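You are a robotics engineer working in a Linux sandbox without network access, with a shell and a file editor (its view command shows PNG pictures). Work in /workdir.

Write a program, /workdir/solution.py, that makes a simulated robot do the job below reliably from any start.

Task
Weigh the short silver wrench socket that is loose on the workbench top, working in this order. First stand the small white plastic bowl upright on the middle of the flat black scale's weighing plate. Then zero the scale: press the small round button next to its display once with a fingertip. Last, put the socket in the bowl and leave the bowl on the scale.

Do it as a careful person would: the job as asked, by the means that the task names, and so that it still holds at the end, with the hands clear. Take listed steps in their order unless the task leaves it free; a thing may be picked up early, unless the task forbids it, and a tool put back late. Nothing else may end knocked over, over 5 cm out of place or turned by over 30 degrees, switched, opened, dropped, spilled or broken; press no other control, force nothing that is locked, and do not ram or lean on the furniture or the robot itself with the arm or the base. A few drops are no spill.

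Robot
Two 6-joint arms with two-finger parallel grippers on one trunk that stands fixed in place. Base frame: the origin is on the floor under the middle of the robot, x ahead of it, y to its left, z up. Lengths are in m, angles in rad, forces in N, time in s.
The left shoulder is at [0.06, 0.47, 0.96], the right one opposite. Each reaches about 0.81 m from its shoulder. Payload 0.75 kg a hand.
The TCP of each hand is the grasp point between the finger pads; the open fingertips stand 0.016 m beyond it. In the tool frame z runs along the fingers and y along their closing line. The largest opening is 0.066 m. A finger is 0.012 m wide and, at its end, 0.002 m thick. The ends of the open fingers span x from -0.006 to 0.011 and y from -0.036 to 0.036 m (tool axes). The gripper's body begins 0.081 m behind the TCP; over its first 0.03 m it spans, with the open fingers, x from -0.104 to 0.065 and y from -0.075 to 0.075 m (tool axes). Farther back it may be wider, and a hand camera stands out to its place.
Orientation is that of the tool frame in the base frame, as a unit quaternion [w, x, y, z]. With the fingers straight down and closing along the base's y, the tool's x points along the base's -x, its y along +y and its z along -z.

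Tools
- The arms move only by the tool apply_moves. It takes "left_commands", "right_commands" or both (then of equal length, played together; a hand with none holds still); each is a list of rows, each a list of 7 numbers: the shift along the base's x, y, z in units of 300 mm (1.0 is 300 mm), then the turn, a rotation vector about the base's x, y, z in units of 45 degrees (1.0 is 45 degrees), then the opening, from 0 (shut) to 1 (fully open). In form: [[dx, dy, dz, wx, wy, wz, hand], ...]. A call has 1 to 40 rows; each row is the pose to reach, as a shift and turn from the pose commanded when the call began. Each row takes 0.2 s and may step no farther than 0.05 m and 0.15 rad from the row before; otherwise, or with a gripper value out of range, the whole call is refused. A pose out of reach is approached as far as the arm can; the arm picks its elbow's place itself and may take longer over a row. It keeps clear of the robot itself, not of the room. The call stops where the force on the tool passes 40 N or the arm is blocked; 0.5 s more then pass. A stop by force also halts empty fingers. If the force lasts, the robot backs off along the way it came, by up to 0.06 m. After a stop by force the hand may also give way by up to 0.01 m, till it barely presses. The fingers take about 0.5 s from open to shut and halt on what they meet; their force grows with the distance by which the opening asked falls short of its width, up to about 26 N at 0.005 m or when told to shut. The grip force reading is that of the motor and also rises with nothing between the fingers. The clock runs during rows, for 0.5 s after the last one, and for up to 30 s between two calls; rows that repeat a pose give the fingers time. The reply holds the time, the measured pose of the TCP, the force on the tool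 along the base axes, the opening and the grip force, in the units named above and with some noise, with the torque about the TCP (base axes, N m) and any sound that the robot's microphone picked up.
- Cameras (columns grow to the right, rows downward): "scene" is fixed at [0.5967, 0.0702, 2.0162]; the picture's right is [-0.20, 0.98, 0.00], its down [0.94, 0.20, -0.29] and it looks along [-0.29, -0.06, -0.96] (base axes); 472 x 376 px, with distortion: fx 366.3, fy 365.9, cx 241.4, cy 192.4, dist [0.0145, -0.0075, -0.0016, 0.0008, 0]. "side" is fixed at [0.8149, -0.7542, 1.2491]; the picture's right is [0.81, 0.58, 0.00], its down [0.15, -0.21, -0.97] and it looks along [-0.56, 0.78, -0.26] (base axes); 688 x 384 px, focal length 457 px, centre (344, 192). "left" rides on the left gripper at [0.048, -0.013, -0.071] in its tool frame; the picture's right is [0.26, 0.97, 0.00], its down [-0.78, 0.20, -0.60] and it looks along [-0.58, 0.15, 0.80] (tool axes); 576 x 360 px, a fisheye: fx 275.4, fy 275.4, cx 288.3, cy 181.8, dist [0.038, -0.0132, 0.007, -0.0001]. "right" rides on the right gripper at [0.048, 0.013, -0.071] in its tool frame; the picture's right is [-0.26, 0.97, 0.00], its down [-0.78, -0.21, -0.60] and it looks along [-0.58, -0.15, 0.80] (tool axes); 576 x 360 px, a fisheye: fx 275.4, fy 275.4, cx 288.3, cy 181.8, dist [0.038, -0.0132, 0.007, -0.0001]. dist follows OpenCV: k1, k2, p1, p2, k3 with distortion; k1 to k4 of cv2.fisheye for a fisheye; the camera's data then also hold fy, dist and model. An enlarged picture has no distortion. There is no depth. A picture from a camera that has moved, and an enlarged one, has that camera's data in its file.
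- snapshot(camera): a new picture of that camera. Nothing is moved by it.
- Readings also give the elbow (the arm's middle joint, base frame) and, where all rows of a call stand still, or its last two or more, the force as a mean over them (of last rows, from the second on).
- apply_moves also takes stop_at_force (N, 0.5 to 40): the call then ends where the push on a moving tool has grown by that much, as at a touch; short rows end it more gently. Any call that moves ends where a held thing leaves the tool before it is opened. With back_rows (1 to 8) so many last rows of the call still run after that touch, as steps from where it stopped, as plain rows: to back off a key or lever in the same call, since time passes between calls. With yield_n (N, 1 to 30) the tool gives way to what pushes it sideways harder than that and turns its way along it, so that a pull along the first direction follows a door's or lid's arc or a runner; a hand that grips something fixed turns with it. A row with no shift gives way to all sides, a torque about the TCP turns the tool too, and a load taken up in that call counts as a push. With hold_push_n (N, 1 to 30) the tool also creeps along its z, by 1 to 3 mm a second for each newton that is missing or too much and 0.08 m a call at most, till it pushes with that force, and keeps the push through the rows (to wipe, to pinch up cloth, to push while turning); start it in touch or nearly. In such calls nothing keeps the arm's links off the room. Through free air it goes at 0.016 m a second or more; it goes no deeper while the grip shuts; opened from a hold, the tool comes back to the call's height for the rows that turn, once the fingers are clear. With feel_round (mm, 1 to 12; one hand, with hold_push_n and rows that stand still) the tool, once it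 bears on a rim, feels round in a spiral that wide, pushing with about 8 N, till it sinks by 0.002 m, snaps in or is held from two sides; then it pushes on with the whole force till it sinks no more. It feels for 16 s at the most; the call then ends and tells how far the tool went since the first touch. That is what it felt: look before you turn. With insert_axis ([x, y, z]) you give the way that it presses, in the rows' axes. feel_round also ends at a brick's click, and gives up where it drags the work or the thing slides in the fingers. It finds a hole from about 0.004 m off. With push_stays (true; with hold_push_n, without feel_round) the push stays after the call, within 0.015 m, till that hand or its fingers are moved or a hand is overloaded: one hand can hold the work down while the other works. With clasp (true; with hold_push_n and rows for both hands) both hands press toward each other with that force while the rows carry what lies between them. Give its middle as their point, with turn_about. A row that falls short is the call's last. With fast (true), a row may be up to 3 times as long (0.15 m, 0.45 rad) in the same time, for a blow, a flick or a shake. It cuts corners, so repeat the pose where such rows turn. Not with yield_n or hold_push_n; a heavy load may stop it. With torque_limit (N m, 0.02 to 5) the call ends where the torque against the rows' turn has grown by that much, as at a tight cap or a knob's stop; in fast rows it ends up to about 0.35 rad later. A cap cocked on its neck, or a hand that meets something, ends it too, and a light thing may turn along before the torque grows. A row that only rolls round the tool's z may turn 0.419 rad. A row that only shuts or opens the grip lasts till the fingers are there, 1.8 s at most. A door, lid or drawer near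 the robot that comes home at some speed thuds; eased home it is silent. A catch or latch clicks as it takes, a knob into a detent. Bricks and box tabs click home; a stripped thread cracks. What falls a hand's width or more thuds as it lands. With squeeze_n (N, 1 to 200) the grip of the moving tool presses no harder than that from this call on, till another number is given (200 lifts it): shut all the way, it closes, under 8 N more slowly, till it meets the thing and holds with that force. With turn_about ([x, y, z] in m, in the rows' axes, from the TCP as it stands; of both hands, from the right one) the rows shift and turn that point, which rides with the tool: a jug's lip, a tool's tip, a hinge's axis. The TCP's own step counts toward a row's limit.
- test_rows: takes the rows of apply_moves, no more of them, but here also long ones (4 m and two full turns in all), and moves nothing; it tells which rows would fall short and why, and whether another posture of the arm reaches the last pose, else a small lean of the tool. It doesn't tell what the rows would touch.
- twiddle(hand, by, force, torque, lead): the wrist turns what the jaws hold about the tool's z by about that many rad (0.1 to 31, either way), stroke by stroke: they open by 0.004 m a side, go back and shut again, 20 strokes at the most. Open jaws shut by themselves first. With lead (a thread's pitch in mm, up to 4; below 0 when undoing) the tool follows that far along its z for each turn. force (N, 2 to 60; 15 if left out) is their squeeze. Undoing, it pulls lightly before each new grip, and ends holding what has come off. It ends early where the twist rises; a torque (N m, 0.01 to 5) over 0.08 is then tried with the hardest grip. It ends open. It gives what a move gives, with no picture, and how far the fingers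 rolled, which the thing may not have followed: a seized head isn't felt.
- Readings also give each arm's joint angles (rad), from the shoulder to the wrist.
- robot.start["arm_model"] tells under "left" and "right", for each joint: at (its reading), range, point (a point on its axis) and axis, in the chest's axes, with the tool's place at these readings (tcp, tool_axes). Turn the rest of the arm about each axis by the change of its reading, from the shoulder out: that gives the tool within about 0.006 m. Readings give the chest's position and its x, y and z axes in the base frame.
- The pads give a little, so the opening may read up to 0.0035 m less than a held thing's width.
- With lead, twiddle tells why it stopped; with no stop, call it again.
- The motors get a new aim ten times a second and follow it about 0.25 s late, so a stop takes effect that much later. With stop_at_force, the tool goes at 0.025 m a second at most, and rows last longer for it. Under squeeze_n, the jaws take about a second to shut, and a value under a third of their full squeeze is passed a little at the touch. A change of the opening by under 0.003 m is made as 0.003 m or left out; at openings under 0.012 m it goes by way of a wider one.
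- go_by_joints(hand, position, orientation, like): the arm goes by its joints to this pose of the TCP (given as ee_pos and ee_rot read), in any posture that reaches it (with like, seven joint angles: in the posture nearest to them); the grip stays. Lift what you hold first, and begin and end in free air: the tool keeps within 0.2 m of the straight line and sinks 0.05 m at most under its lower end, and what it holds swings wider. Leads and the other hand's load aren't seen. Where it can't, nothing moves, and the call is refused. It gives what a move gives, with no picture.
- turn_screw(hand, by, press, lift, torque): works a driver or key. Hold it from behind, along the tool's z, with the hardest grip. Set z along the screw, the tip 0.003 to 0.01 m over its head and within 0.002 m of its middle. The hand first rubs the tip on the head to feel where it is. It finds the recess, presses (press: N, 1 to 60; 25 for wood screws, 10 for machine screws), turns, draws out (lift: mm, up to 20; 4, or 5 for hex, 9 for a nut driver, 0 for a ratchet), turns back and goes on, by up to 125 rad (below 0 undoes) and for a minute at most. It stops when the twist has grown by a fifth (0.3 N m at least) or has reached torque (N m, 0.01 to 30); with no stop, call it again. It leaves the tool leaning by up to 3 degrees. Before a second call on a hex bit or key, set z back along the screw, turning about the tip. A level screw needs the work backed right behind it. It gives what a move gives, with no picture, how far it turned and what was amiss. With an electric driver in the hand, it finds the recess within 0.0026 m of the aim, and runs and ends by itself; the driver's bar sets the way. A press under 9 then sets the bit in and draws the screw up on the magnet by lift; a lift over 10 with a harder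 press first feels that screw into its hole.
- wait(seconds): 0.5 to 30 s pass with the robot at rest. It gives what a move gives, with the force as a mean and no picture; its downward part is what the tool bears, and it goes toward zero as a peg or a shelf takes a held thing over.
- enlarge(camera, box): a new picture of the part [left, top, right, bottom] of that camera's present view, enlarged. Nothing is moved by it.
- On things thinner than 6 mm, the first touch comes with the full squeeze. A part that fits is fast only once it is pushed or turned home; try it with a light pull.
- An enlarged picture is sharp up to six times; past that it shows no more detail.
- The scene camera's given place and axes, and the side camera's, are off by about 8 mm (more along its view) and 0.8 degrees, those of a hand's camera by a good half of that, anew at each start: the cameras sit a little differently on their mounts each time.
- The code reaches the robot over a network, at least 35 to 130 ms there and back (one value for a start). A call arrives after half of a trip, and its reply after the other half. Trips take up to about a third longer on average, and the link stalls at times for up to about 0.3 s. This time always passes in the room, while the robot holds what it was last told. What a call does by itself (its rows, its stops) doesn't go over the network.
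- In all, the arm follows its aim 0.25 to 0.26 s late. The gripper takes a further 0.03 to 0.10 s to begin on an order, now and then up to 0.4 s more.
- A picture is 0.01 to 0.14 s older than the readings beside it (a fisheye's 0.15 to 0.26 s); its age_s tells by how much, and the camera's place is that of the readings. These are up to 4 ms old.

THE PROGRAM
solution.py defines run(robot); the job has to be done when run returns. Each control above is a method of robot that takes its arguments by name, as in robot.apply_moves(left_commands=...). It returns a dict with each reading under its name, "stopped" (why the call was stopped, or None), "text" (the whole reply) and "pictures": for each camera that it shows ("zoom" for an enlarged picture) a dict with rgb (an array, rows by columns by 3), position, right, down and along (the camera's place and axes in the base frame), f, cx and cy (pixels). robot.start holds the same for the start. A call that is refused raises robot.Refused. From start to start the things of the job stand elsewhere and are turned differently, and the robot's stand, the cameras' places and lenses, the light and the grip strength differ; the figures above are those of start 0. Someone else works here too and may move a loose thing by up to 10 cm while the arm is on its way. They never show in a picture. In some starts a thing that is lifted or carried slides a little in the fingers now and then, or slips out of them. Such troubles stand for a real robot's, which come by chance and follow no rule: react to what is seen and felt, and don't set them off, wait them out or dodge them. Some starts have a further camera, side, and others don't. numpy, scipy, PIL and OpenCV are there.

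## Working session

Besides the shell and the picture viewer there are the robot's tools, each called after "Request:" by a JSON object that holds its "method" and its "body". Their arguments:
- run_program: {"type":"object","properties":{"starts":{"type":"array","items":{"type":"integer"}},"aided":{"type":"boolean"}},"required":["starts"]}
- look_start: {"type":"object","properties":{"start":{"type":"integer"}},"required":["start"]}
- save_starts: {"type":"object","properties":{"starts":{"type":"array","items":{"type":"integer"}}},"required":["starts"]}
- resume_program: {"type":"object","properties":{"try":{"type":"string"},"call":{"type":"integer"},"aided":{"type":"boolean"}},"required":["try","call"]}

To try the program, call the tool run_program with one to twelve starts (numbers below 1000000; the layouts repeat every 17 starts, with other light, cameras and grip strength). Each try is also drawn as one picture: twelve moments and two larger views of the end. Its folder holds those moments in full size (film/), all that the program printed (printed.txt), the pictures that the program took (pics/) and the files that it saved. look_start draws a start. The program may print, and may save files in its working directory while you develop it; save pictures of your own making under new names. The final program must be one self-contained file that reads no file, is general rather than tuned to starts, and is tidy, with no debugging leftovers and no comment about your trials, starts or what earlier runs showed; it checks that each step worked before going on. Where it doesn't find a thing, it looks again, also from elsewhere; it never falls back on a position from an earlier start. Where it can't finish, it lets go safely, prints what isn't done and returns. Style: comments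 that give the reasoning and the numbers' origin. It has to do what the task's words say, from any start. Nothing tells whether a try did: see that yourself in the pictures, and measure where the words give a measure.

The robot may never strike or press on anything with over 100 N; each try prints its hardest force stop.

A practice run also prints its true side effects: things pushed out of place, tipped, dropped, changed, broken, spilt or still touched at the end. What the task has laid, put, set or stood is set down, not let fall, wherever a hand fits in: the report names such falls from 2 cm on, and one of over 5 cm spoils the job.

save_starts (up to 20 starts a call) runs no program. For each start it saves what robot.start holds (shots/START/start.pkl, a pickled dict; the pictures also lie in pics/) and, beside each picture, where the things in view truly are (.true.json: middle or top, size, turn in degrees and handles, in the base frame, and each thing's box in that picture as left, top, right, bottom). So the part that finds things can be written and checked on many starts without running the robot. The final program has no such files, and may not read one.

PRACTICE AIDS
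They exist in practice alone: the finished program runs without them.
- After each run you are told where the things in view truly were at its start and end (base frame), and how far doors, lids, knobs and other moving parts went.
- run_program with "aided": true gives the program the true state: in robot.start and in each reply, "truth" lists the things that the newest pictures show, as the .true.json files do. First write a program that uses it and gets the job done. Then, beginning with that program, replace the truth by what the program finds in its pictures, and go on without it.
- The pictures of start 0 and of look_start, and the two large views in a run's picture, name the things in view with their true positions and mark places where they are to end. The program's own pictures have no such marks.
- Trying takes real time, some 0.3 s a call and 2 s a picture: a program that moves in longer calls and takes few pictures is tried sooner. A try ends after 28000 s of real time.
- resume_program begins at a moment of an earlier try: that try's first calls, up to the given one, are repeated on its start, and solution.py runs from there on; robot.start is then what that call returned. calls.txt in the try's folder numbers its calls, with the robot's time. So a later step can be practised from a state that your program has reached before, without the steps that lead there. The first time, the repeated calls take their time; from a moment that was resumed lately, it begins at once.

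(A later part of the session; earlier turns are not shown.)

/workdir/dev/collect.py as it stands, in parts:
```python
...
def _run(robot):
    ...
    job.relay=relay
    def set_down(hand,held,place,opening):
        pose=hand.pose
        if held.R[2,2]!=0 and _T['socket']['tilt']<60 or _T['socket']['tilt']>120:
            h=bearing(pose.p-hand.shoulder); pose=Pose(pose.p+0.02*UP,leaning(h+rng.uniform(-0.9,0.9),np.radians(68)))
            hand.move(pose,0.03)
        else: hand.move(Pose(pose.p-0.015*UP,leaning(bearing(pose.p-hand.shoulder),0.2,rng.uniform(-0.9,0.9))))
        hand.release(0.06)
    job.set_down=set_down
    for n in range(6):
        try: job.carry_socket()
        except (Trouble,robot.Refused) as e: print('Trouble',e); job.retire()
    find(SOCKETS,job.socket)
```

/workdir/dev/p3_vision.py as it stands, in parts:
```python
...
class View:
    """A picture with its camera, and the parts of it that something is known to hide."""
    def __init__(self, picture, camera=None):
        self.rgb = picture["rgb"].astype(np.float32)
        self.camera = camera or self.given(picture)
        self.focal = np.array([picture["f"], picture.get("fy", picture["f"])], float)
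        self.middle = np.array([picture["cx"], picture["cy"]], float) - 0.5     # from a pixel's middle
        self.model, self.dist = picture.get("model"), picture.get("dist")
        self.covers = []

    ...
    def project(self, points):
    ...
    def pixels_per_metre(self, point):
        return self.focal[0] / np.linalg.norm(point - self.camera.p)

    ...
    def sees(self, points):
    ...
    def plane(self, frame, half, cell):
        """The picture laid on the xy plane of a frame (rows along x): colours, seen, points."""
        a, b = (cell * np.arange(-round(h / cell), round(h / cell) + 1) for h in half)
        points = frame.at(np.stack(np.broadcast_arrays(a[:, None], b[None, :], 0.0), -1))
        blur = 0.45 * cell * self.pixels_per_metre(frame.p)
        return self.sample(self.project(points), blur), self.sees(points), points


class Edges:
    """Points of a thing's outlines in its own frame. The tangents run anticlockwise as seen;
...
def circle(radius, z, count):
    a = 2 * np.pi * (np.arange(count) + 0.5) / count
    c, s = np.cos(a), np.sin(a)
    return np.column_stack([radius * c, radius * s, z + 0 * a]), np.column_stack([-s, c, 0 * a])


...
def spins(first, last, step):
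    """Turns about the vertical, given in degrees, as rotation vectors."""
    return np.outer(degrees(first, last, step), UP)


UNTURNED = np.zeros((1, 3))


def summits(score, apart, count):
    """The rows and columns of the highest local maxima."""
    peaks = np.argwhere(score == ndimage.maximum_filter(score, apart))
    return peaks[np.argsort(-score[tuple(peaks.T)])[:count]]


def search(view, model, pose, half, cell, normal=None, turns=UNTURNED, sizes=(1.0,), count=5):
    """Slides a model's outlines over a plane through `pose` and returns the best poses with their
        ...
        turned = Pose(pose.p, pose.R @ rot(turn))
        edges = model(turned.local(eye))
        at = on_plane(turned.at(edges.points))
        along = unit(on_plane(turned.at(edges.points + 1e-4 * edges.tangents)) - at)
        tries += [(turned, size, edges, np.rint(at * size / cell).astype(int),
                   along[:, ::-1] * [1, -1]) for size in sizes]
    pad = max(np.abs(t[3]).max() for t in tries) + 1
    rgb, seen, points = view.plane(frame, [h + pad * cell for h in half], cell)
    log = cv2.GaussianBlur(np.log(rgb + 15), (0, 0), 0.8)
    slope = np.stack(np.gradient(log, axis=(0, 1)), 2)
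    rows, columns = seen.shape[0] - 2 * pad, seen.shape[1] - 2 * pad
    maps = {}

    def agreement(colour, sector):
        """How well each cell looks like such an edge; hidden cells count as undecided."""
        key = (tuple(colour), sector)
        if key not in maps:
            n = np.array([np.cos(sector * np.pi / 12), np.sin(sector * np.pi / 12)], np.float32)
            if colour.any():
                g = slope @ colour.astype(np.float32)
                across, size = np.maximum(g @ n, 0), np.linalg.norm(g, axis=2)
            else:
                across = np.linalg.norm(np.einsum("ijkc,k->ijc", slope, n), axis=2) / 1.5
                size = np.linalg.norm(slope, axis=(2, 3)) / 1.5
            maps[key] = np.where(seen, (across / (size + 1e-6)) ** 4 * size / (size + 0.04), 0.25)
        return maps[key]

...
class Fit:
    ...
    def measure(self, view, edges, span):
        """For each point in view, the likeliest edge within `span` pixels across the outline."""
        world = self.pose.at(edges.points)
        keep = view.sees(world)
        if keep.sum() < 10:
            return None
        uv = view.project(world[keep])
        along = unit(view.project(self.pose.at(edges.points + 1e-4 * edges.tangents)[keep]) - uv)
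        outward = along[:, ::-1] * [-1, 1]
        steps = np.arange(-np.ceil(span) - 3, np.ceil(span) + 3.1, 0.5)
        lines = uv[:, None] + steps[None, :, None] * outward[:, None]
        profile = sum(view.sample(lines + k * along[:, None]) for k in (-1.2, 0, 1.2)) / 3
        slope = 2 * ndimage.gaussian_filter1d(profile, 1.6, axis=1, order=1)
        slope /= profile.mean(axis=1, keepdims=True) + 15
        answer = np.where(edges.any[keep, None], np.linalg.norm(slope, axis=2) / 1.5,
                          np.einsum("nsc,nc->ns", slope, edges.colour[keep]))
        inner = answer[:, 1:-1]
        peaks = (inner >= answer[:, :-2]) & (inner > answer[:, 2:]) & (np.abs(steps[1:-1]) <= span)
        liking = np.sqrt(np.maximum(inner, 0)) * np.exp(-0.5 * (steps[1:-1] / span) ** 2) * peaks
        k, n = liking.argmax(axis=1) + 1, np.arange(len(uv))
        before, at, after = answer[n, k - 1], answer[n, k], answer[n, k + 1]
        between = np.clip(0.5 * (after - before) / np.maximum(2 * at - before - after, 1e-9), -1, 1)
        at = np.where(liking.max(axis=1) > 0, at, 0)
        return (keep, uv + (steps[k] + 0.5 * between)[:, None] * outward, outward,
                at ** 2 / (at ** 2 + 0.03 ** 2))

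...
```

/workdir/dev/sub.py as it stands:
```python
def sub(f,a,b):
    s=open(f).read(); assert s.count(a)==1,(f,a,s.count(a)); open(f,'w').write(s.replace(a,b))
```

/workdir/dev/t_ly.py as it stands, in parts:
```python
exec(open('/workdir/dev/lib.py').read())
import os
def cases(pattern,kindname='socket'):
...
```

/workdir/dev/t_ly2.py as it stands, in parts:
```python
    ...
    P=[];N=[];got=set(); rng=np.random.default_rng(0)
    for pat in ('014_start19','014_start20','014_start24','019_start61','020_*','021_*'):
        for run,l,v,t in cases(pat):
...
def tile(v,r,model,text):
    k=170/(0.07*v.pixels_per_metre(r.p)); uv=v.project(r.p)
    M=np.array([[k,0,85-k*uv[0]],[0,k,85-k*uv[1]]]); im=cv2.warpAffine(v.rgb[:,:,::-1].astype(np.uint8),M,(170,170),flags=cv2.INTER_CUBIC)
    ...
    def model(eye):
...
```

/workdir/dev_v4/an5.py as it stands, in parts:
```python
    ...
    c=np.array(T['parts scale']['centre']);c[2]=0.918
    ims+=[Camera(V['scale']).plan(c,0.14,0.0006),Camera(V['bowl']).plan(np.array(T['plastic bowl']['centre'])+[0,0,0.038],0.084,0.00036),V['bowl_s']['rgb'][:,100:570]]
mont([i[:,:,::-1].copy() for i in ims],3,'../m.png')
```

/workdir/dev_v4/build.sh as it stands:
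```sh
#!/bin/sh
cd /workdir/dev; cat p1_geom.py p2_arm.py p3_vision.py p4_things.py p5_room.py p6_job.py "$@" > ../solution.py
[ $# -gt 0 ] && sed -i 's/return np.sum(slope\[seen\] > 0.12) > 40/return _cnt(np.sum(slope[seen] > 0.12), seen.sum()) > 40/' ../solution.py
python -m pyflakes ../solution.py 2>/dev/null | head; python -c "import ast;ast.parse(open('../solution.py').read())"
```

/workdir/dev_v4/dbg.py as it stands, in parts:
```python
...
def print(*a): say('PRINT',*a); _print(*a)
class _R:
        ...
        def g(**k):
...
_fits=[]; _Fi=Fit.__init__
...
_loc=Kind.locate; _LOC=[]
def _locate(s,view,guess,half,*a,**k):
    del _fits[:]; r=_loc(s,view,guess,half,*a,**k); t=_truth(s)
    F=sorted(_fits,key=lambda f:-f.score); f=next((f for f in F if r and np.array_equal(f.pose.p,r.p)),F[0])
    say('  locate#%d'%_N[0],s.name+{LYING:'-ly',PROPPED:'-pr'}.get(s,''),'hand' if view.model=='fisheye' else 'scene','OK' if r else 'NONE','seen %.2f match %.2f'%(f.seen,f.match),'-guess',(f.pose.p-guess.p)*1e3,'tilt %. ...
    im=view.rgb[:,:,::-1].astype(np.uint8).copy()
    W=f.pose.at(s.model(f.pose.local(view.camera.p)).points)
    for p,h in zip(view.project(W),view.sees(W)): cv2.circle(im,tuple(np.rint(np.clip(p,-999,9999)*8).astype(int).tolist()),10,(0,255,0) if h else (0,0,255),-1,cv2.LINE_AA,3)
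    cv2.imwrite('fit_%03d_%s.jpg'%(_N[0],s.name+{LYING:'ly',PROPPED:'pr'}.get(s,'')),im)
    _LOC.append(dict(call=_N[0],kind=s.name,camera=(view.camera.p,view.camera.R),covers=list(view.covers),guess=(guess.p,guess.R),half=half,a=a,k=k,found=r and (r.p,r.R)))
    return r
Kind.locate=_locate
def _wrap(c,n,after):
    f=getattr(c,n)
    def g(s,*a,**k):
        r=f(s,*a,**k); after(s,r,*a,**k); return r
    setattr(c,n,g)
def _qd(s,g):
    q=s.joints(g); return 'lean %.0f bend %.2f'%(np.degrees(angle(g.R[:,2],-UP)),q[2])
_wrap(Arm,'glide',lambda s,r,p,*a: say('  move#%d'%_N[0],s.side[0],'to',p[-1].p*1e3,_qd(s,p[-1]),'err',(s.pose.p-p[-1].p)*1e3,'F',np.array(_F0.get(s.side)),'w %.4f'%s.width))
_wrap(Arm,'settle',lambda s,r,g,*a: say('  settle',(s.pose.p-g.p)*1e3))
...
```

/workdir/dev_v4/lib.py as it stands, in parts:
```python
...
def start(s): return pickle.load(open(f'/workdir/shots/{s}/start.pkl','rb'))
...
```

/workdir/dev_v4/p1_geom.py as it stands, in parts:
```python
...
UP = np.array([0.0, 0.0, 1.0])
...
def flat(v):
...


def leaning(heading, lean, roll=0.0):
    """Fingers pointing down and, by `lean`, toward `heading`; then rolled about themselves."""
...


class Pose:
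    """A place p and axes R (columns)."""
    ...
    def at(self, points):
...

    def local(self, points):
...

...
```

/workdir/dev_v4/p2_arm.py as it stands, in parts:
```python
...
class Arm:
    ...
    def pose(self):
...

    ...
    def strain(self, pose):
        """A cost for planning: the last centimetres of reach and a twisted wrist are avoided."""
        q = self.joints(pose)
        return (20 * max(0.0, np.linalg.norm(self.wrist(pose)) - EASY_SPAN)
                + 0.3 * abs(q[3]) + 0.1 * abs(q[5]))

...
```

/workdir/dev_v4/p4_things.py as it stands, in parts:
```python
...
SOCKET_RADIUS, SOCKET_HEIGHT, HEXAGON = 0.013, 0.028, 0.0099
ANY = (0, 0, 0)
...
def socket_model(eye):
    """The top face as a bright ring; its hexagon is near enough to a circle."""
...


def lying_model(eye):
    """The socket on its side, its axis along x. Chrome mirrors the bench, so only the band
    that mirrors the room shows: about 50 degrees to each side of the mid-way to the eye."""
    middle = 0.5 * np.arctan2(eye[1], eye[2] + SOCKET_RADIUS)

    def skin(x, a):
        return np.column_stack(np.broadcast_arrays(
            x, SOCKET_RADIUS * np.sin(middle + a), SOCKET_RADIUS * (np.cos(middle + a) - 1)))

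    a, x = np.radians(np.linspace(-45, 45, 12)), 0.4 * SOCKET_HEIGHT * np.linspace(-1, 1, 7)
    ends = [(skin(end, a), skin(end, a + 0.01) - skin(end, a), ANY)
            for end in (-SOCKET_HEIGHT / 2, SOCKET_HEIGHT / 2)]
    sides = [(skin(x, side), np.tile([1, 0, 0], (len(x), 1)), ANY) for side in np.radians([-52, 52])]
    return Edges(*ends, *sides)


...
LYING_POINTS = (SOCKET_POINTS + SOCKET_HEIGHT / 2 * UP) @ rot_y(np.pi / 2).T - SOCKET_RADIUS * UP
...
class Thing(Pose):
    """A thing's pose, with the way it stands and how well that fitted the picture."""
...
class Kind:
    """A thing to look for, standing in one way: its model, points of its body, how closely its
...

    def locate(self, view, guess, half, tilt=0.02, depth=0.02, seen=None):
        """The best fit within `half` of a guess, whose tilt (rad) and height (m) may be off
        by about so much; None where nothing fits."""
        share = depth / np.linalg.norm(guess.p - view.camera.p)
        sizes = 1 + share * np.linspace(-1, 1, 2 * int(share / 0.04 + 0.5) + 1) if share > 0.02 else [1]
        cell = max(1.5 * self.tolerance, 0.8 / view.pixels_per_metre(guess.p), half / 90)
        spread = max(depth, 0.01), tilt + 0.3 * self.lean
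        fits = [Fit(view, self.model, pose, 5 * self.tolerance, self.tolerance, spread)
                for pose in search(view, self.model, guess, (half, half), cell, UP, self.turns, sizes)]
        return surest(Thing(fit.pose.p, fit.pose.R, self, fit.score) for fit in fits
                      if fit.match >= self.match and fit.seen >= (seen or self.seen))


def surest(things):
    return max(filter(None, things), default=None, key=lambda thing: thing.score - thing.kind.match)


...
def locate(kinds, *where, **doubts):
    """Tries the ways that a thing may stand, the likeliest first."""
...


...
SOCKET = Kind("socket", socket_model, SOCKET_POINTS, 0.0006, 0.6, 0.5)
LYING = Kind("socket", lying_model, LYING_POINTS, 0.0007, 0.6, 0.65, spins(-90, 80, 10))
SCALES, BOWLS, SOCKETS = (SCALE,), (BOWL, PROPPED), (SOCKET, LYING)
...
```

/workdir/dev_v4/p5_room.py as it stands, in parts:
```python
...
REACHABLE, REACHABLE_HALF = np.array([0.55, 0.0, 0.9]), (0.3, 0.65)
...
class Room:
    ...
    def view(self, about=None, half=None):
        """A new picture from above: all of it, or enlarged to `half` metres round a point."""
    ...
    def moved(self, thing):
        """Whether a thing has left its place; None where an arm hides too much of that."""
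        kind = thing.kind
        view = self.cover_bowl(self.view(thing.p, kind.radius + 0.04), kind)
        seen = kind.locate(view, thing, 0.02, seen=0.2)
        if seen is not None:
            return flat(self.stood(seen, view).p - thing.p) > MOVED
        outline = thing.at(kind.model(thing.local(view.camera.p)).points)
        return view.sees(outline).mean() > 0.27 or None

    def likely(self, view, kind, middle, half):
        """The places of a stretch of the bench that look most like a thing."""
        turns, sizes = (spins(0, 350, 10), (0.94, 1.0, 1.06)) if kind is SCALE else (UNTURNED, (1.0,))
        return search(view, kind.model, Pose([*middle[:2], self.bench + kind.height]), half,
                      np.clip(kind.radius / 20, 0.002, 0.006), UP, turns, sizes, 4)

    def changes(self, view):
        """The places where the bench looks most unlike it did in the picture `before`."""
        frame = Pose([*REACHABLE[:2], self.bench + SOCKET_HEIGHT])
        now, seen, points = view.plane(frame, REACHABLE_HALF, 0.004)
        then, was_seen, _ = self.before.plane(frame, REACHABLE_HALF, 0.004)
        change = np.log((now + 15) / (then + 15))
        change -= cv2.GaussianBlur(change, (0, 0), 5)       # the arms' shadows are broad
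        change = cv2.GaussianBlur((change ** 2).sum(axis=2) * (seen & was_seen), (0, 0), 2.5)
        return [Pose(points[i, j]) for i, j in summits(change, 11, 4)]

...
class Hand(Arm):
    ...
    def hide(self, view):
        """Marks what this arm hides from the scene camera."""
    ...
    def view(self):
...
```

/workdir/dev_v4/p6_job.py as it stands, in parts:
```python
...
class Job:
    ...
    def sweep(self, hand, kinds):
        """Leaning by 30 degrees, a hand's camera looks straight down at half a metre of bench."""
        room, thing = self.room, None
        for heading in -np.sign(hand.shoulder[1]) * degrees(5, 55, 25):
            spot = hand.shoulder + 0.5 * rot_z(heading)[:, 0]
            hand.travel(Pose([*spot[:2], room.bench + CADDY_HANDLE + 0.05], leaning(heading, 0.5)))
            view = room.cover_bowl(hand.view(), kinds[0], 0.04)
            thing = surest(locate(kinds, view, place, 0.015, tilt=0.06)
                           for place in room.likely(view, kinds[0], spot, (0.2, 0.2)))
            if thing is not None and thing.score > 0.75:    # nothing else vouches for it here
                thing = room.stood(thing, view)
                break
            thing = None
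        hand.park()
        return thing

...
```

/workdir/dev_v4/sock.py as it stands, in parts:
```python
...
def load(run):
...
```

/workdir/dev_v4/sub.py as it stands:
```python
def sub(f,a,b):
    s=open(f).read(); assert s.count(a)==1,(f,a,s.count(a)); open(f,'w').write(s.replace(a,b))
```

View /tmp/m.png

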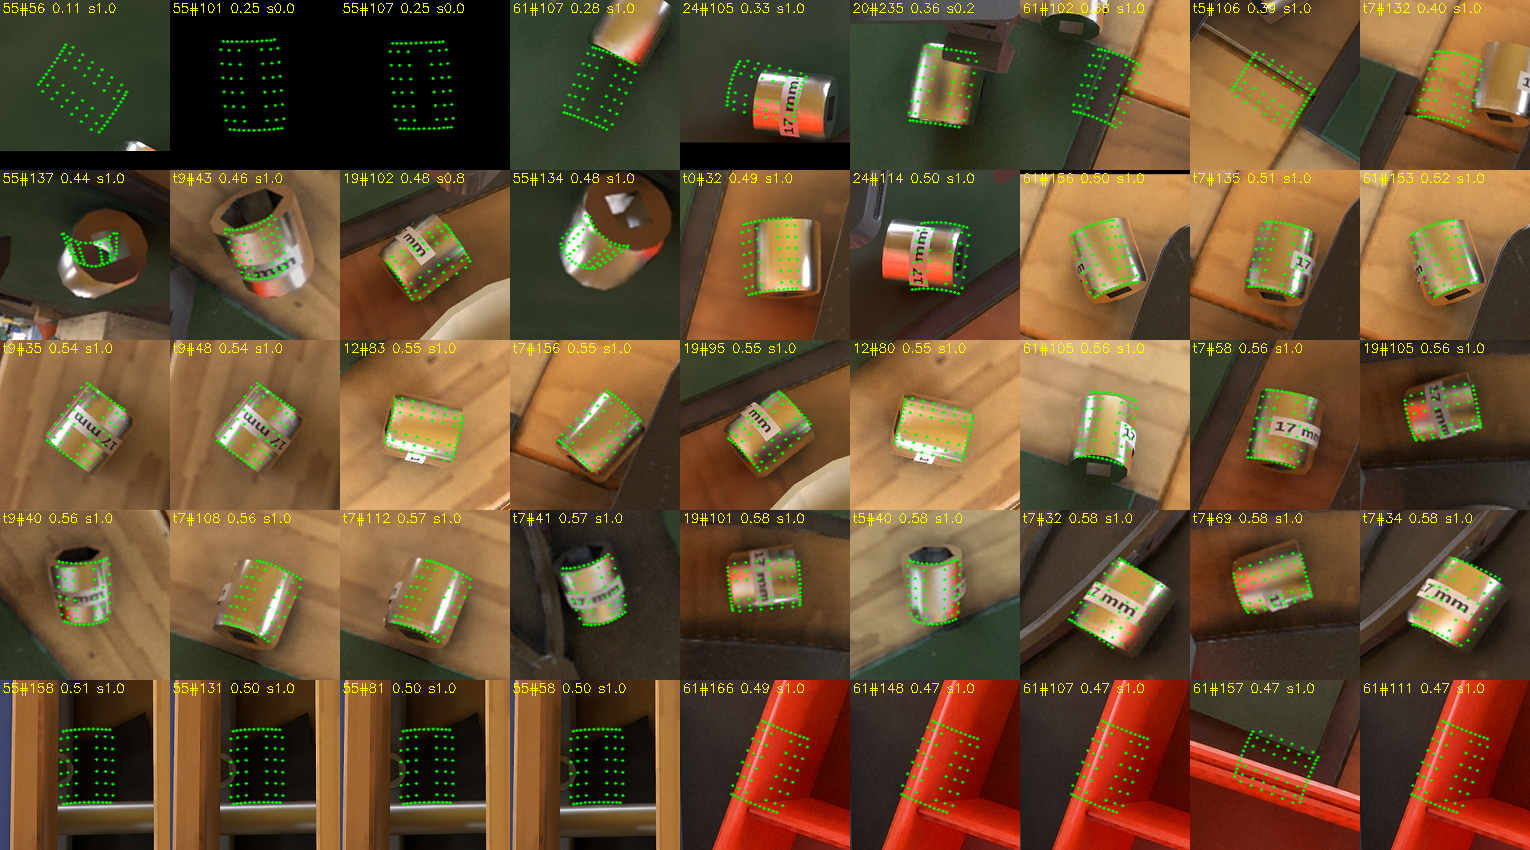

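```bash
cd /workdir/dev; cat > t_chg2.py <<'EOF'
exec(open('/workdir/dev/lib.py').read())
class Rb: pass
def changes(self,view,mode):
    frame = Pose([*REACHABLE[:2], self.bench + SOCKET_HEIGHT])
    now, seen, points = view.plane(frame, REACHABLE_HALF, 0.004)
    then, was_seen, _ = self.before.plane(frame, REACHABLE_HALF, 0.004)
    if mode==0: change = np.log((now + 15) / (then + 15))
    elif mode==1: change=(now-then)/((now+then).max(axis=2,keepdims=True)/2+30)
    elif mode==2: change=(now-then)/150
    change -= cv2.GaussianBlur(change, (0, 0), 5)
    change = np.sqrt(cv2.GaussianBlur((change ** 2).sum(axis=2) * (seen & was_seen), (0, 0), 2.5))
    return [(change[i,j],points[i, j]) for i, j in summits(change, 11, 6)]
rb=Rb(); rb.start=start(0); job=Job(rb); room=job.room
for h in job.hands: h.read=Pose(h.shoulder+[0.2,0,0.2],leaning(0,0))
out={0:[],1:[],2:[]}
for f in sorted(sum((glob.glob(f'/workdir/runs/{p}/views.pkl') for p in ('014_start19','014_start20','014_start24','019_start61','020_*','021_*')),[])):
    V,L=pickle.load(open(f,'rb')); first=min(l['call'] for l in L if l['kind']=='socket' and l['found'] and abs(l['half']-0.04)<1e-6 or l['kind']=='socket' and l['half']==0.04)
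    W=[p for p in V if p['rgb'].shape[:2]==(376,472) and p['f']<400]
    b=[p for p in W if p['call']<first][-1]; c0=np.array(b['truth']['socket']['centre'])
    def mkv(p):
        v=View(p)
        for h in job.hands: h.hide(v)
        return v
    room.before=mkv(b); got=set(); room.bench=0.91
    for p in W:
        c=np.array(p['truth']['socket']['centre']); bowl=np.array(p['truth']['plastic bowl']['centre'])
        if p['call']<first or flat(c-c0)<0.01 or c[2]<0.8 or flat(c-bowl)<0.06 or tuple(c.round(2)) in got: continue
        got.add(tuple(c.round(2)))
        for m in out:
            C=changes(room,mkv(p),m)
            t=max([s for s,q in C if flat(q-c)<0.04],default=0); o=[(s,q) for s,q in C if flat(q-c)>0.06 and flat(q-c0)>0.06]
            out[m].append((t,o[0][0],f.split('/')[-2],p['call'],(o[0][1][:2]*100).round()))
for m in out:
    print('mode',m,'true',np.sort([x[0] for x in out[m]])[:12].round(3).tolist(),'false',np.sort([x[1] for x in out[m]])[::-1][:12].round(3).tolist(),len(out[m]))
print([x for x in sorted(out[1],key=lambda x:-x[1])[:5]]); print([x for x in sorted(out[1],key=lambda x:x[0])[:4]])
EOF
python t_chg2.py 2>&1 | sed 's/np.float32//g; s/0000[0-9]*//g; s/9999[0-9]*//g'
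```

```text
Traceback (most recent call last):
  File "/workdir/dev/t_chg2.py", line 19, in <module>
    b=[p for p in W if p['call']<first][-1]; c0=np.array(b['truth']['socket']['centre'])
      ~~~~~~~~~~~~~~~~~~~~~~~~~~~~~~~~~^^^^
IndexError: list index out of range
```

```bash
cd /workdir/dev; python - <<'EOF'
import pickle
V,L=pickle.load(open('/workdir/runs/021_start5/views.pkl','rb'))
print([(p['call'],p['rgb'].shape,round(p['f'])) for p in V[:14]])
V,L=pickle.load(open('/workdir/runs/019_start61/views.pkl','rb'))
print([(p['call'],p['rgb'].shape,round(p['f'])) for p in V[:8]])
EOF
```

```text
[(5, (376, 472, 3), 448), (6, (376, 472, 3), 1196), (7, (376, 472, 3), 448), (8, (376, 472, 3), 448), (9, (376, 472, 3), 1959), (10, (376, 472, 3), 1101), (11, (376, 472, 3), 448), (12, (376, 472, 3), 4217), (13, (376, 472, 3), 448), (16, (360, 576, 3), 275), (19, (360, 576, 3), 275), (24, (360, 576, 3), 275), (27, (360, 576, 3), 275), (32, (376, 472, 3), 3118)]
[(5, (376, 472, 3), 438), (6, (376, 472, 3), 1136), (7, (376, 472, 3), 438), (8, (376, 472, 3), 438), (9, (376, 472, 3), 1832), (10, (376, 472, 3), 1036), (13, (360, 576, 3), 275), (14, (376, 472, 3), 1756)]
```

```bash
cd /workdir/dev; sed -i "s/if p\['rgb'\].shape\[:2\]==(376,472) and p\['f'\]<400/if p.get('dist') is not None and p.get('model')!='fisheye'/" t_chg2.py; python t_chg2.py 2>&1 | sed 's/np.float32//g; s/0000[0-9]*//g; s/9999[0-9]*//g'
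```

```text
mode 0 true [0.0, 0.0, 0.0, 0.0, 0.0, 0.361, 0.403, 0.456, 0.46, 0.523, 0.575, 0.605] false [0.856, 0.56, 0.555, 0.546, 0.426, 0.421, 0.41, 0.402, 0.303, 0.261, 0.257, 0.246] 36
mode 1 true [0.0, 0.0, 0.0, 0.0, 0.0, 0.245, 0.285, 0.309, 0.328, 0.349, 0.426, 0.434] false [0.62, 0.28, 0.284, 0.282, 0.268, 0.254, 0.218, 0.215, 0.204, 0.160, 0.160, 0.157] 36
mode 2 true [0.0, 0.0, 0.0, 0.0, 0.0, 0.336, 0.346, 0.375, 0.383, 0.39, 0.416, 0.417] false [0.638, 0.291, 0.284, 0.282, 0.277, 0.25, 0.25, 0.243, 0.181, 0.157, 0.152, 0.144] 36
[((0.7356288), (0.63031167), '014_start20', 226, array([ 60., -15.])), ((0.44292837), (0.28971434), '021_start7', 59, array([ 57., -58.])), (0, (0.2851606), '021_start7', 133, array([ 57., -58.])), (0, (0.28295943), '021_start7', 109, array([ 52., -56.])), (0, (0.2684071), '021_start7', 84, array([ 46., -59.]))]
[(0, (0.21869995), '020_start55', 102, array([25., 60.])), (0, (0.06694521), '021_start7', 33, array([ 25., -34.])), (0, (0.2684071), '021_start7', 84, array([ 46., -59.])), (0, (0.28295943), '021_start7', 109, array([ 52., -56.]))]
```

```bash
cd /workdir/dev; cat >> t_chg2.py <<'EOF'
ims=[]
for x in sorted(out[1],key=lambda x:x[0])[:6]:
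    V,L=pickle.load(open(f'/workdir/runs/{x[2]}/views.pkl','rb')); p=next(p for p in V if p['call']==x[3]); v=mkv(p); c=np.array(p['truth']['socket']['centre'])
    print(x[2],x[3],c,v.sees(c[None]),v.camera.p.round(2).tolist())
    im=p['rgb'][:,:,::-1].copy(); cv2.circle(im,tuple(np.rint(v.project(c)).astype(int).tolist()),12,(0,255,0),1); ims.append(im)
cv2.imwrite('/tmp/m.png',np.vstack([np.hstack(ims[:3]),np.hstack(ims[3:])]))
EOF
python t_chg2.py 2>&1 | tail -6
```

```text
020_start55 102 [ 0.5 -0.3  0.9] [False] [0.36, -0.28, 1.95]
021_start7 33 [ 0.5 -0.6  0.9] [ True] [0.72, 0.11, 2.03]
021_start7 84 [ 0.5 -0.6  0.9] [ True] [0.72, 0.11, 2.03]
021_start7 109 [ 0.4 -0.4  0.9] [ True] [0.72, 0.11, 2.03]
021_start7 133 [ 0.5 -0.2  0.9] [ True] [0.72, 0.11, 2.03]
021_start12 81 [ 0.4 -0.3  0.9] [ True] [0.38, -0.05, 2.09]
```

View /tmp/m.png

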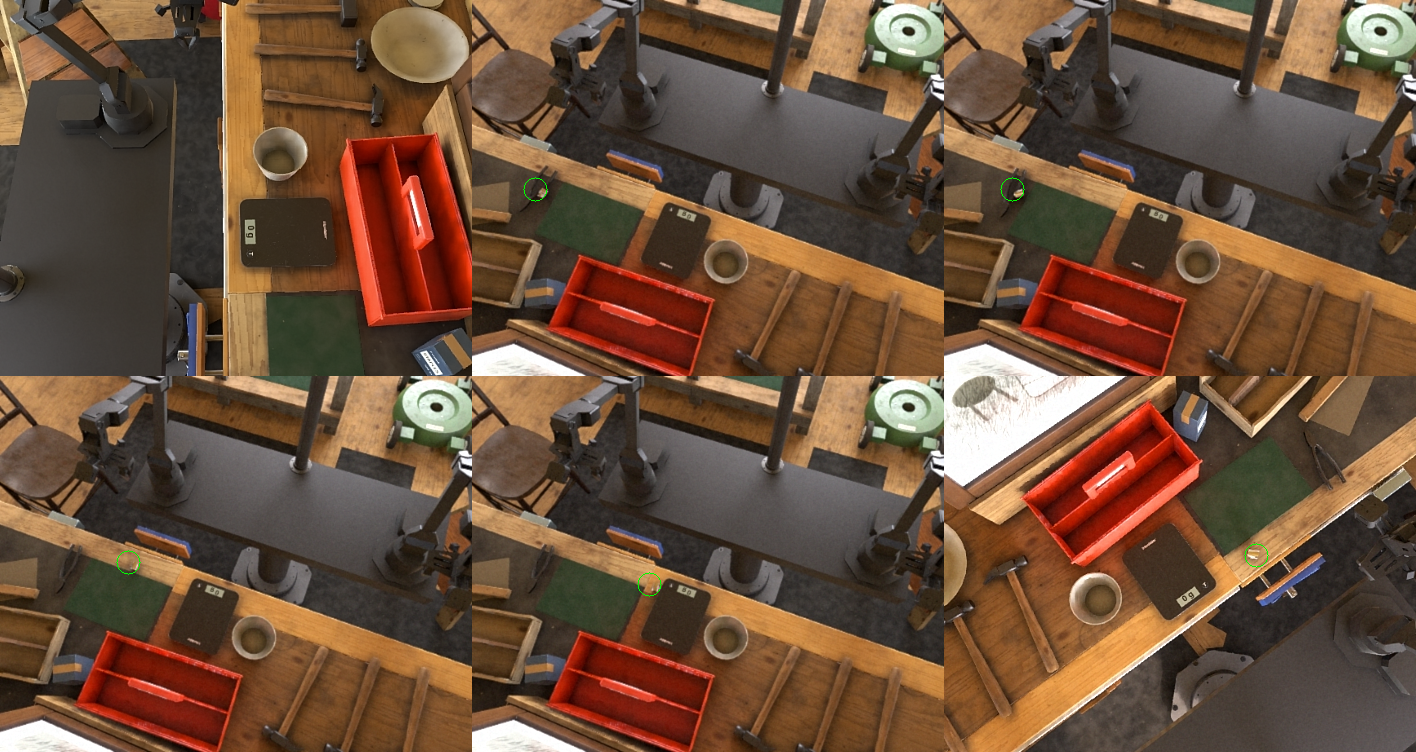

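```bash
cd /workdir/dev; cat > t_noise.py <<'EOF'
exec(open('/workdir/dev/t_ly2.py').read().split("if __name__")[0])
# standing-socket fits: true ones (all runs), false ones on empty places and on lying sockets
if not os.path.exists('/tmp/st.pkl'):
    S=[]
    for pat in ('016_*','017_*','019_*'):
        for run,l,v,t in cases(pat):
            c=np.array(t['centre']); g=Pose(*l['guess'])
            if t['tilt']<3 and c[2]<0.925 and flat(g.p-c)<l['half']+0.005 and l['found'] and 'seen' not in l['k']: S.append((run,l['call'],v,g,l['half'],l['k']))
    pickle.dump(S,open('/tmp/st.pkl','wb'))
S=pickle.load(open('/tmp/st.pkl','rb'))
SOCKET.match=0
def m(v,g,half,**k):
    r=SOCKET.locate(v,Pose(g.p),half,**k); return round(float(r.score),2) if r else 0
print('true',len(S),sorted(m(v,g,h,**k) for _,_,v,g,h,k in S)[:25])
print('empty',len(N),sorted((m(v,g,h) for _,_,v,g,h,_ in N),reverse=True)[:25])
for mod in (None,'fisheye'):
    print('lying',mod,sorted((m(v,g,h,**(dict(tilt=0.06,depth=0.4*h) if mod else {})) for _,_,v,g,h,_ in P if v.model==mod),reverse=True)[:20])
EOF
python t_noise.py
python - <<'EOF'
from sub import sub
sub('p3_vision.py','''    log = cv2.GaussianBlur(np.log(rgb + 15), (0, 0), 0.8)''','''    log = cv2.GaussianBlur(np.log(rgb + floor(rgb)), (0, 0), 0.8)''')
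sub('p3_vision.py','''        slope /= profile.mean(axis=1, keepdims=True) + 15''','''        slope /= (profile + floor(profile)).mean(axis=1, keepdims=True)''')
sub('p3_vision.py','''def summits(''','''def floor(rgb):
    """Added to colours before their ratios are taken. The grain in a colour's weakest part grows
    with its strongest, and would pass for edges on the red caddy."""
    return 15 + 0.3 * np.ptp(rgb, axis=-1, keepdims=True)


def summits(''')
EOF
python t_noise.py;  python t_ly2.py 'mk([-52,-35,-18,18,35,52],6,12)'
```

```text
135 140
pos [0.1, 0.25, 0.25, 0.27, 0.32, 0.36, 0.37, 0.38, 0.39, 0.43, 0.45, 0.45, 0.46, 0.46, 0.47, 0.47, 0.47, 0.5, 0.51, 0.51, 0.52, 0.52, 0.52, 0.53, 0.53, 0.53, 0.53, 0.54, 0.55, 0.55, 0.56, 0.57, 0.57, 0.57, 0.57, 0.57, 0.57, 0.57, 0.58, 0.58]
median 0.63281596
neg [0.52, 0.51, 0.51, 0.51, 0.45, 0.45, 0.44, 0.43, 0.43, 0.43, 0.43, 0.43, 0.43, 0.42, 0.42, 0.42, 0.42, 0.42, 0.42, 0.41]Traceback (most recent call last):
  File "/workdir/dev/t_noise.py", line 1, in <module>
    exec(open('/workdir/dev/t_ly2.py').read().split("if __name__")[0])
    ~~~~^^^^^^^^^^^^^^^^^^^^^^^^^^^^^^^^^^^^^^^^^^^^^^^^^^^^^^^^^^^^^^
  File "<string>", line 1
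    exec(open('/workdir/dev/t_ly.py').read().split("
                                                   ^
SyntaxError: unterminated string literal (detected at line 1)
Traceback (most recent call last):
  File "/workdir/dev/t_noise.py", line 1, in <module>
    exec(open('/workdir/dev/t_ly2.py').read().split("if __name__")[0])
    ~~~~^^^^^^^^^^^^^^^^^^^^^^^^^^^^^^^^^^^^^^^^^^^^^^^^^^^^^^^^^^^^^^
  File "<string>", line 1
    exec(open('/workdir/dev/t_ly.py').read().split("
                                                   ^
SyntaxError: unterminated string literal (detected at line 1)
```

```bash
cd /workdir/dev; sed -i '1s/.*/exec(open("\/workdir\/dev\/t_ly2.py").read().rsplit("if __name__",1)[0])/' t_noise.py; sed -i 's/^SOCKET.match=0/SOCKET.match=0\nK=float(sys.argv[1])\ndef floor(rgb): return 15+K*np.ptp(rgb,axis=-1,keepdims=True)/' t_noise.py; (python t_noise.py 0 > /tmp/a0; python t_noise.py 0.6 > /tmp/a2) & sleep 25; python t_noise.py 0.3 > /tmp/a1; wait; cat /tmp/a0 /tmp/a1 /tmp/a2
```

```text
true 150 [0.52, 0.52, 0.55, 0.57, 0.6, 0.6, 0.62, 0.64, 0.64, 0.67, 0.67, 0.67, 0.69, 0.74, 0.76, 0.76, 0.76, 0.76, 0.79, 0.79, 0.81, 0.81, 0.81, 0.81, 0.81]
empty 140 [0.62, 0.55, 0.55, 0.55, 0.55, 0.52, 0.52, 0.5, 0.5, 0.5, 0.5, 0.5, 0.48, 0.48, 0.48, 0.45, 0.45, 0.45, 0.45, 0.45, 0.45, 0.45, 0.43, 0.43, 0.43]
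lying None [0.48, 0.48, 0.48, 0.45, 0.45, 0.45, 0.43, 0.43, 0.43, 0.43, 0.42, 0.4, 0.4, 0.4, 0.4, 0.4, 0.4, 0.4, 0.4, 0.4]
lying fisheye [0.5, 0.5, 0.48, 0.48, 0.48, 0.45, 0.45, 0.45, 0.43, 0.43, 0.4, 0.4, 0.4, 0.4, 0.4, 0.4, 0.4, 0.4, 0.4, 0.39]
true 150 [0.5, 0.52, 0.55, 0.57, 0.6, 0.6, 0.62, 0.62, 0.64, 0.67, 0.67, 0.67, 0.69, 0.71, 0.76, 0.76, 0.76, 0.76, 0.76, 0.79, 0.79, 0.79, 0.81, 0.81, 0.81]
empty 140 [0.48, 0.45, 0.43, 0.38, 0.38, 0.36, 0.36, 0.33, 0.33, 0.33, 0.33, 0.33, 0.31, 0.29, 0.29, 0.29, 0.29, 0.29, 0.29, 0.29, 0.27, 0.26, 0.26, 0.26, 0.25]
lying None [0.48, 0.45, 0.45, 0.45, 0.43, 0.43, 0.43, 0.43, 0.43, 0.43, 0.43, 0.43, 0.42, 0.4, 0.4, 0.4, 0.4, 0.4, 0.4, 0.4]
lying fisheye [0.5, 0.48, 0.45, 0.45, 0.43, 0.43, 0.43, 0.4, 0.4, 0.4, 0.4, 0.4, 0.4, 0.4, 0.4, 0.4, 0.38, 0.38, 0.38, 0.38]
true 150 [0.4, 0.5, 0.55, 0.57, 0.6, 0.6, 0.6, 0.6, 0.62, 0.64, 0.64, 0.64, 0.64, 0.69, 0.71, 0.74, 0.76, 0.76, 0.76, 0.76, 0.76, 0.79, 0.79, 0.79, 0.79]
empty 140 [0.4, 0.38, 0.38, 0.36, 0.36, 0.33, 0.33, 0.31, 0.31, 0.29, 0.29, 0.29, 0.26, 0.26, 0.26, 0.26, 0.26, 0.26, 0.24, 0.24, 0.24, 0.24, 0.24, 0.24, 0.21]
lying None [0.48, 0.43, 0.43, 0.43, 0.43, 0.43, 0.43, 0.4, 0.4, 0.4, 0.4, 0.4, 0.4, 0.4, 0.4, 0.4, 0.38, 0.38, 0.38, 0.38]
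lying fisheye [0.5, 0.45, 0.45, 0.45, 0.43, 0.4, 0.4, 0.4, 0.4, 0.4, 0.4, 0.4, 0.4, 0.4, 0.4, 0.38, 0.38, 0.38, 0.38, 0.38]
```

```bash
cd /workdir/dev; cat > t_weak.py <<'EOF'
exec(open("/workdir/dev/t_ly2.py").read().rsplit("if __name__",1)[0])
S=pickle.load(open('/tmp/st.pkl','rb')); SOCKET.match=0; R=[]
for run,call,v,g,h,k in S:
    r=SOCKET.locate(v,Pose(g.p),h,**k)
    if r: R.append((r.score,run,call,v,r))
R.sort(key=lambda x:x[0])
ims=[]
for x in R[:18]:
    v,r=x[3],x[4]; k=250/(0.06*v.pixels_per_metre(r.p)); uv=v.project(r.p)
    M=np.array([[k,0,125-k*uv[0]],[0,k,125-k*uv[1]]]); im=cv2.warpAffine(v.rgb[:,:,::-1].astype(np.uint8),M,(250,250),flags=cv2.INTER_CUBIC)
    for p in v.project(r.at(socket_model(0).points))[::3]: cv2.circle(im,tuple(np.rint((M@[*p,1])*8).astype(int).tolist()),7,(0,255,0),-1,cv2.LINE_AA,3)
    cv2.putText(im,'%s#%d %.2f %s'%(x[1][-2:],x[2],x[0],v.model or ''),(2,12),0,0.45,(0,255,255),1); ims.append(im)
cv2.imwrite('/tmp/m.png',np.vstack([np.hstack(ims[i:i+6]) for i in range(0,18,6)]))
EOF
python t_weak.py
```

```text
(no output)
```

View /tmp/m.png

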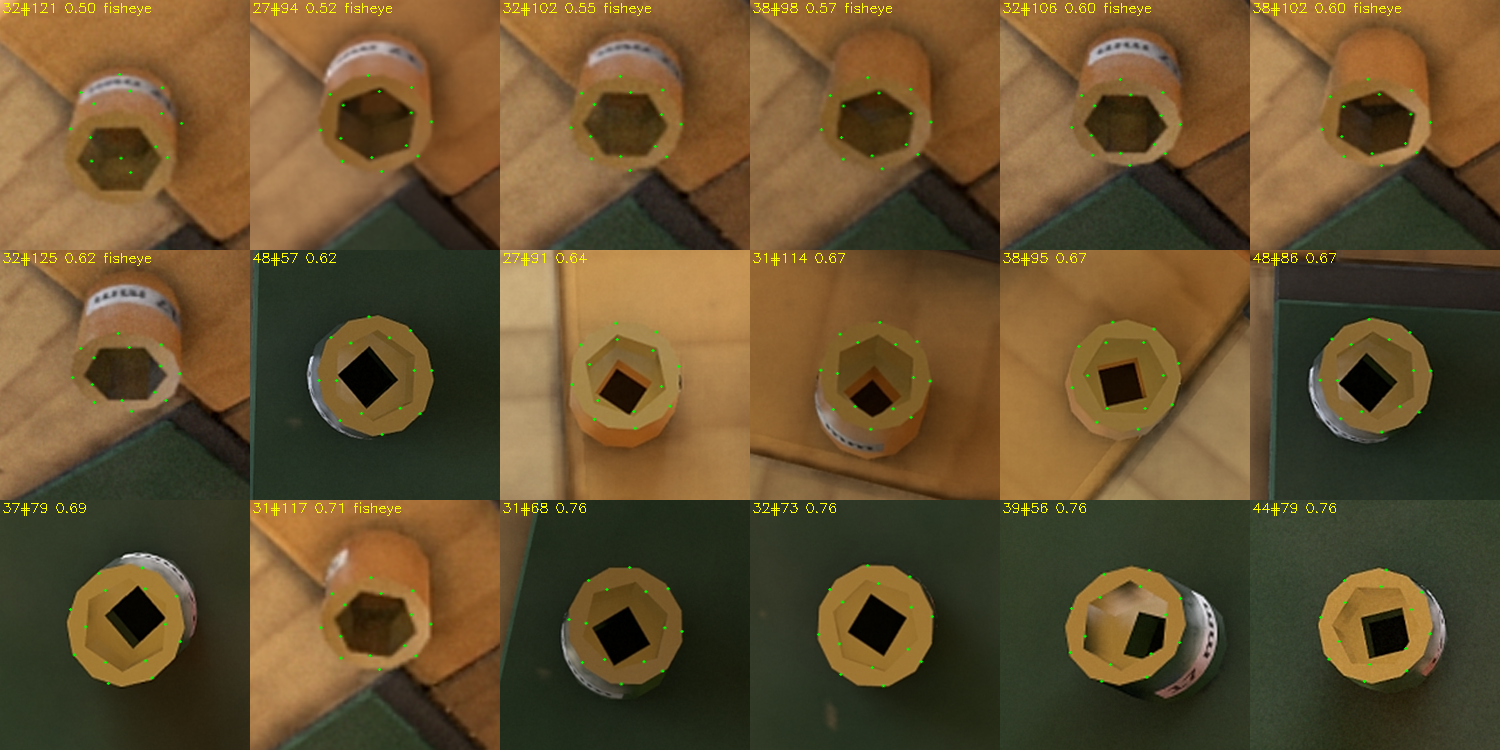

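```bash
cd /workdir/dev; python - <<'EOF'
from sub import sub
sub('p4_things.py','''    """The socket on its side, its axis along x. Chrome mirrors the bench, so only the band
    that mirrors the room shows: about 50 degrees to each side of the mid-way to the eye."""''',
'''    """The socket on its side, its axis along x. Chrome mirrors the bench, so only the band that
    mirrors the room shows, as lengthwise streaks: 50 degrees to each side of the mid-way to the eye."""''')
sub('p4_things.py','''0.4 * SOCKET_HEIGHT * np.linspace(-1, 1, 7)''','''0.4 * SOCKET_HEIGHT * np.linspace(-1, 1, 6)''')
sub('p4_things.py','''    sides = [(skin(x, side), np.tile([1, 0, 0], (len(x), 1)), ANY) for side in np.radians([-52, 52])]
    return Edges(*ends, *sides)''','''    streaks = [(skin(x, sign * side), np.tile([1, 0, 0], (len(x), 1)), ANY)
               for side in degrees(18, 52, 17) for sign in (-1, 1)]
    return Edges(*ends, *streaks)''')
sub('p4_things.py','''def surest(things):''','''class Streaked(Kind):
    """Streaks lie anywhere and tell no size, so such a thing is only slid along at the guess's
    height. Its middle is nearly blank: three quarters of the full score are a perfect match."""

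    def locate(self, view, guess, half, seen=None, **_):
        cell = max(self.tolerance, 0.8 / view.pixels_per_metre(guess.p))
        (pose, score), = search(view, self.model, guess, (half, half), cell, UP, self.turns, count=1).items()
        share = self.in_view(view, pose)
        match = (score - UNDECIDED * (1 - share)) / max(share, 0.1) / 0.75
        if match < self.match or share < (seen or self.seen):
            return None
        return Thing(pose.p, pose.R, self, match * np.sqrt(share))


def surest(things):''')
sub('p4_things.py','''    def locate(self, view, guess, half, tilt=0.02''','''    def in_view(self, view, pose):
        """The share of its outlines that a picture would show if the thing stood there."""
        return view.sees(pose.at(self.model(pose.local(view.camera.p)).points)).mean()

    def locate(self, view, guess, half, tilt=0.02''')
sub('p4_things.py','''LYING = Kind("socket", lying_model, LYING_POINTS, 0.0007, 0.6, 0.65, spins(-90, 80, 10))''','''LYING = Streaked("socket", lying_model, LYING_POINTS, 0.001, 0.6, 0.6, spins(-90, 80, 10))''')
sub('p3_vision.py','''UNTURNED = np.zeros((1, 3))
''','''UNTURNED = np.zeros((1, 3))
UNDECIDED = 0.25    # the score of a hidden part of an outline: about what clutter gets by chance
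''')
sub('p3_vision.py','''        """How well each cell looks like such an edge; hidden cells count as undecided."""''','''        """How well each cell looks like such an edge."""''')
sub('p3_vision.py','''size / (size + 0.04), 0.25)''','''size / (size + 0.04), UNDECIDED)''')
sub('p5_room.py','''        outline = thing.at(kind.model(thing.local(view.camera.p)).points)
        return view.sees(outline).mean() > 0.27 or None''','''        return kind.in_view(view, thing) > 0.27 or None''')
sub('p5_room.py','''else (UNTURNED, (1.0,))''','''else (kind.turns, (1.0,))''')
sub('p5_room.py','''        """The places where the bench looks most unlike it did in the picture `before`."""''','''        """The places where the bench looks most unlike it did in the picture `before`.
        The grain makes a difference of 10 grey levels, a socket on light wood one of 40."""''')
sub('p5_room.py','''        change = np.log((now + 15) / (then + 15))
        change -= cv2.GaussianBlur(change, (0, 0), 5)       # the arms' shadows are broad
        change = cv2.GaussianBlur((change ** 2).sum(axis=2) * (seen & was_seen), (0, 0), 2.5)
        return [Pose(points[i, j]) for i, j in summits(change, 11, 4)]''','''        change = now - then - cv2.GaussianBlur(now - then, (0, 0), 5)       # the arms' shadows are broad
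        change = cv2.GaussianBlur((change ** 2).sum(axis=2) * (seen & was_seen), (0, 0), 2.5)
        return [Pose(points[i, j]) for i, j in summits(change, 11, 4) if change[i, j] > 20 ** 2]''')
sub('p6_job.py','''            thing = surest(locate(kinds, view, place, 0.015, tilt=0.06)
                           for place in room.likely(view, kinds[0], spot, (0.2, 0.2)))''','''            thing = surest(kind.locate(view, place, 0.015, tilt=0.06)
                           for kind in kinds for place in room.likely(view, kind, spot, (0.2, 0.2)))''')
sub('p2_arm.py','''        return (20 * max(0.0''','''        return (60 * max(0.0''')
sub('dbg.py','''Kind.locate=_locate
''','''Kind.locate=_locate
_sloc=Streaked.locate
class _FF: pass
def _sl(s,view,guess,half,seen=None,**k):
    m=s.match; s.match=-9; r=_sloc(s,view,guess,half,seen=-1); s.match=m
    f=_FF(); f.pose=Pose(r.p,r.R); f.seen=s.in_view(view,r); f.match=r.score/max(np.sqrt(f.seen),1e-3); f.score=r.score; _fits.append(f)
    return r if f.match>=s.match and f.seen>=(seen or s.seen) else None
Streaked.locate=lambda s,*a,**k: _locate(s,*a,**k)
''')
sub('dbg.py','''r=_loc(s,view,guess,half,*a,**k);''','''r=(_sl if s is LYING else _loc)(s,view,guess,half,*a,**k);''')
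s=open('collect.py').read()
s=s.replace("    job.set_down=set_down\n","")
open('collect2.py','w').write(s)
EOF
./build.sh dbg.py collect2.py
```

```text
(no output)
```

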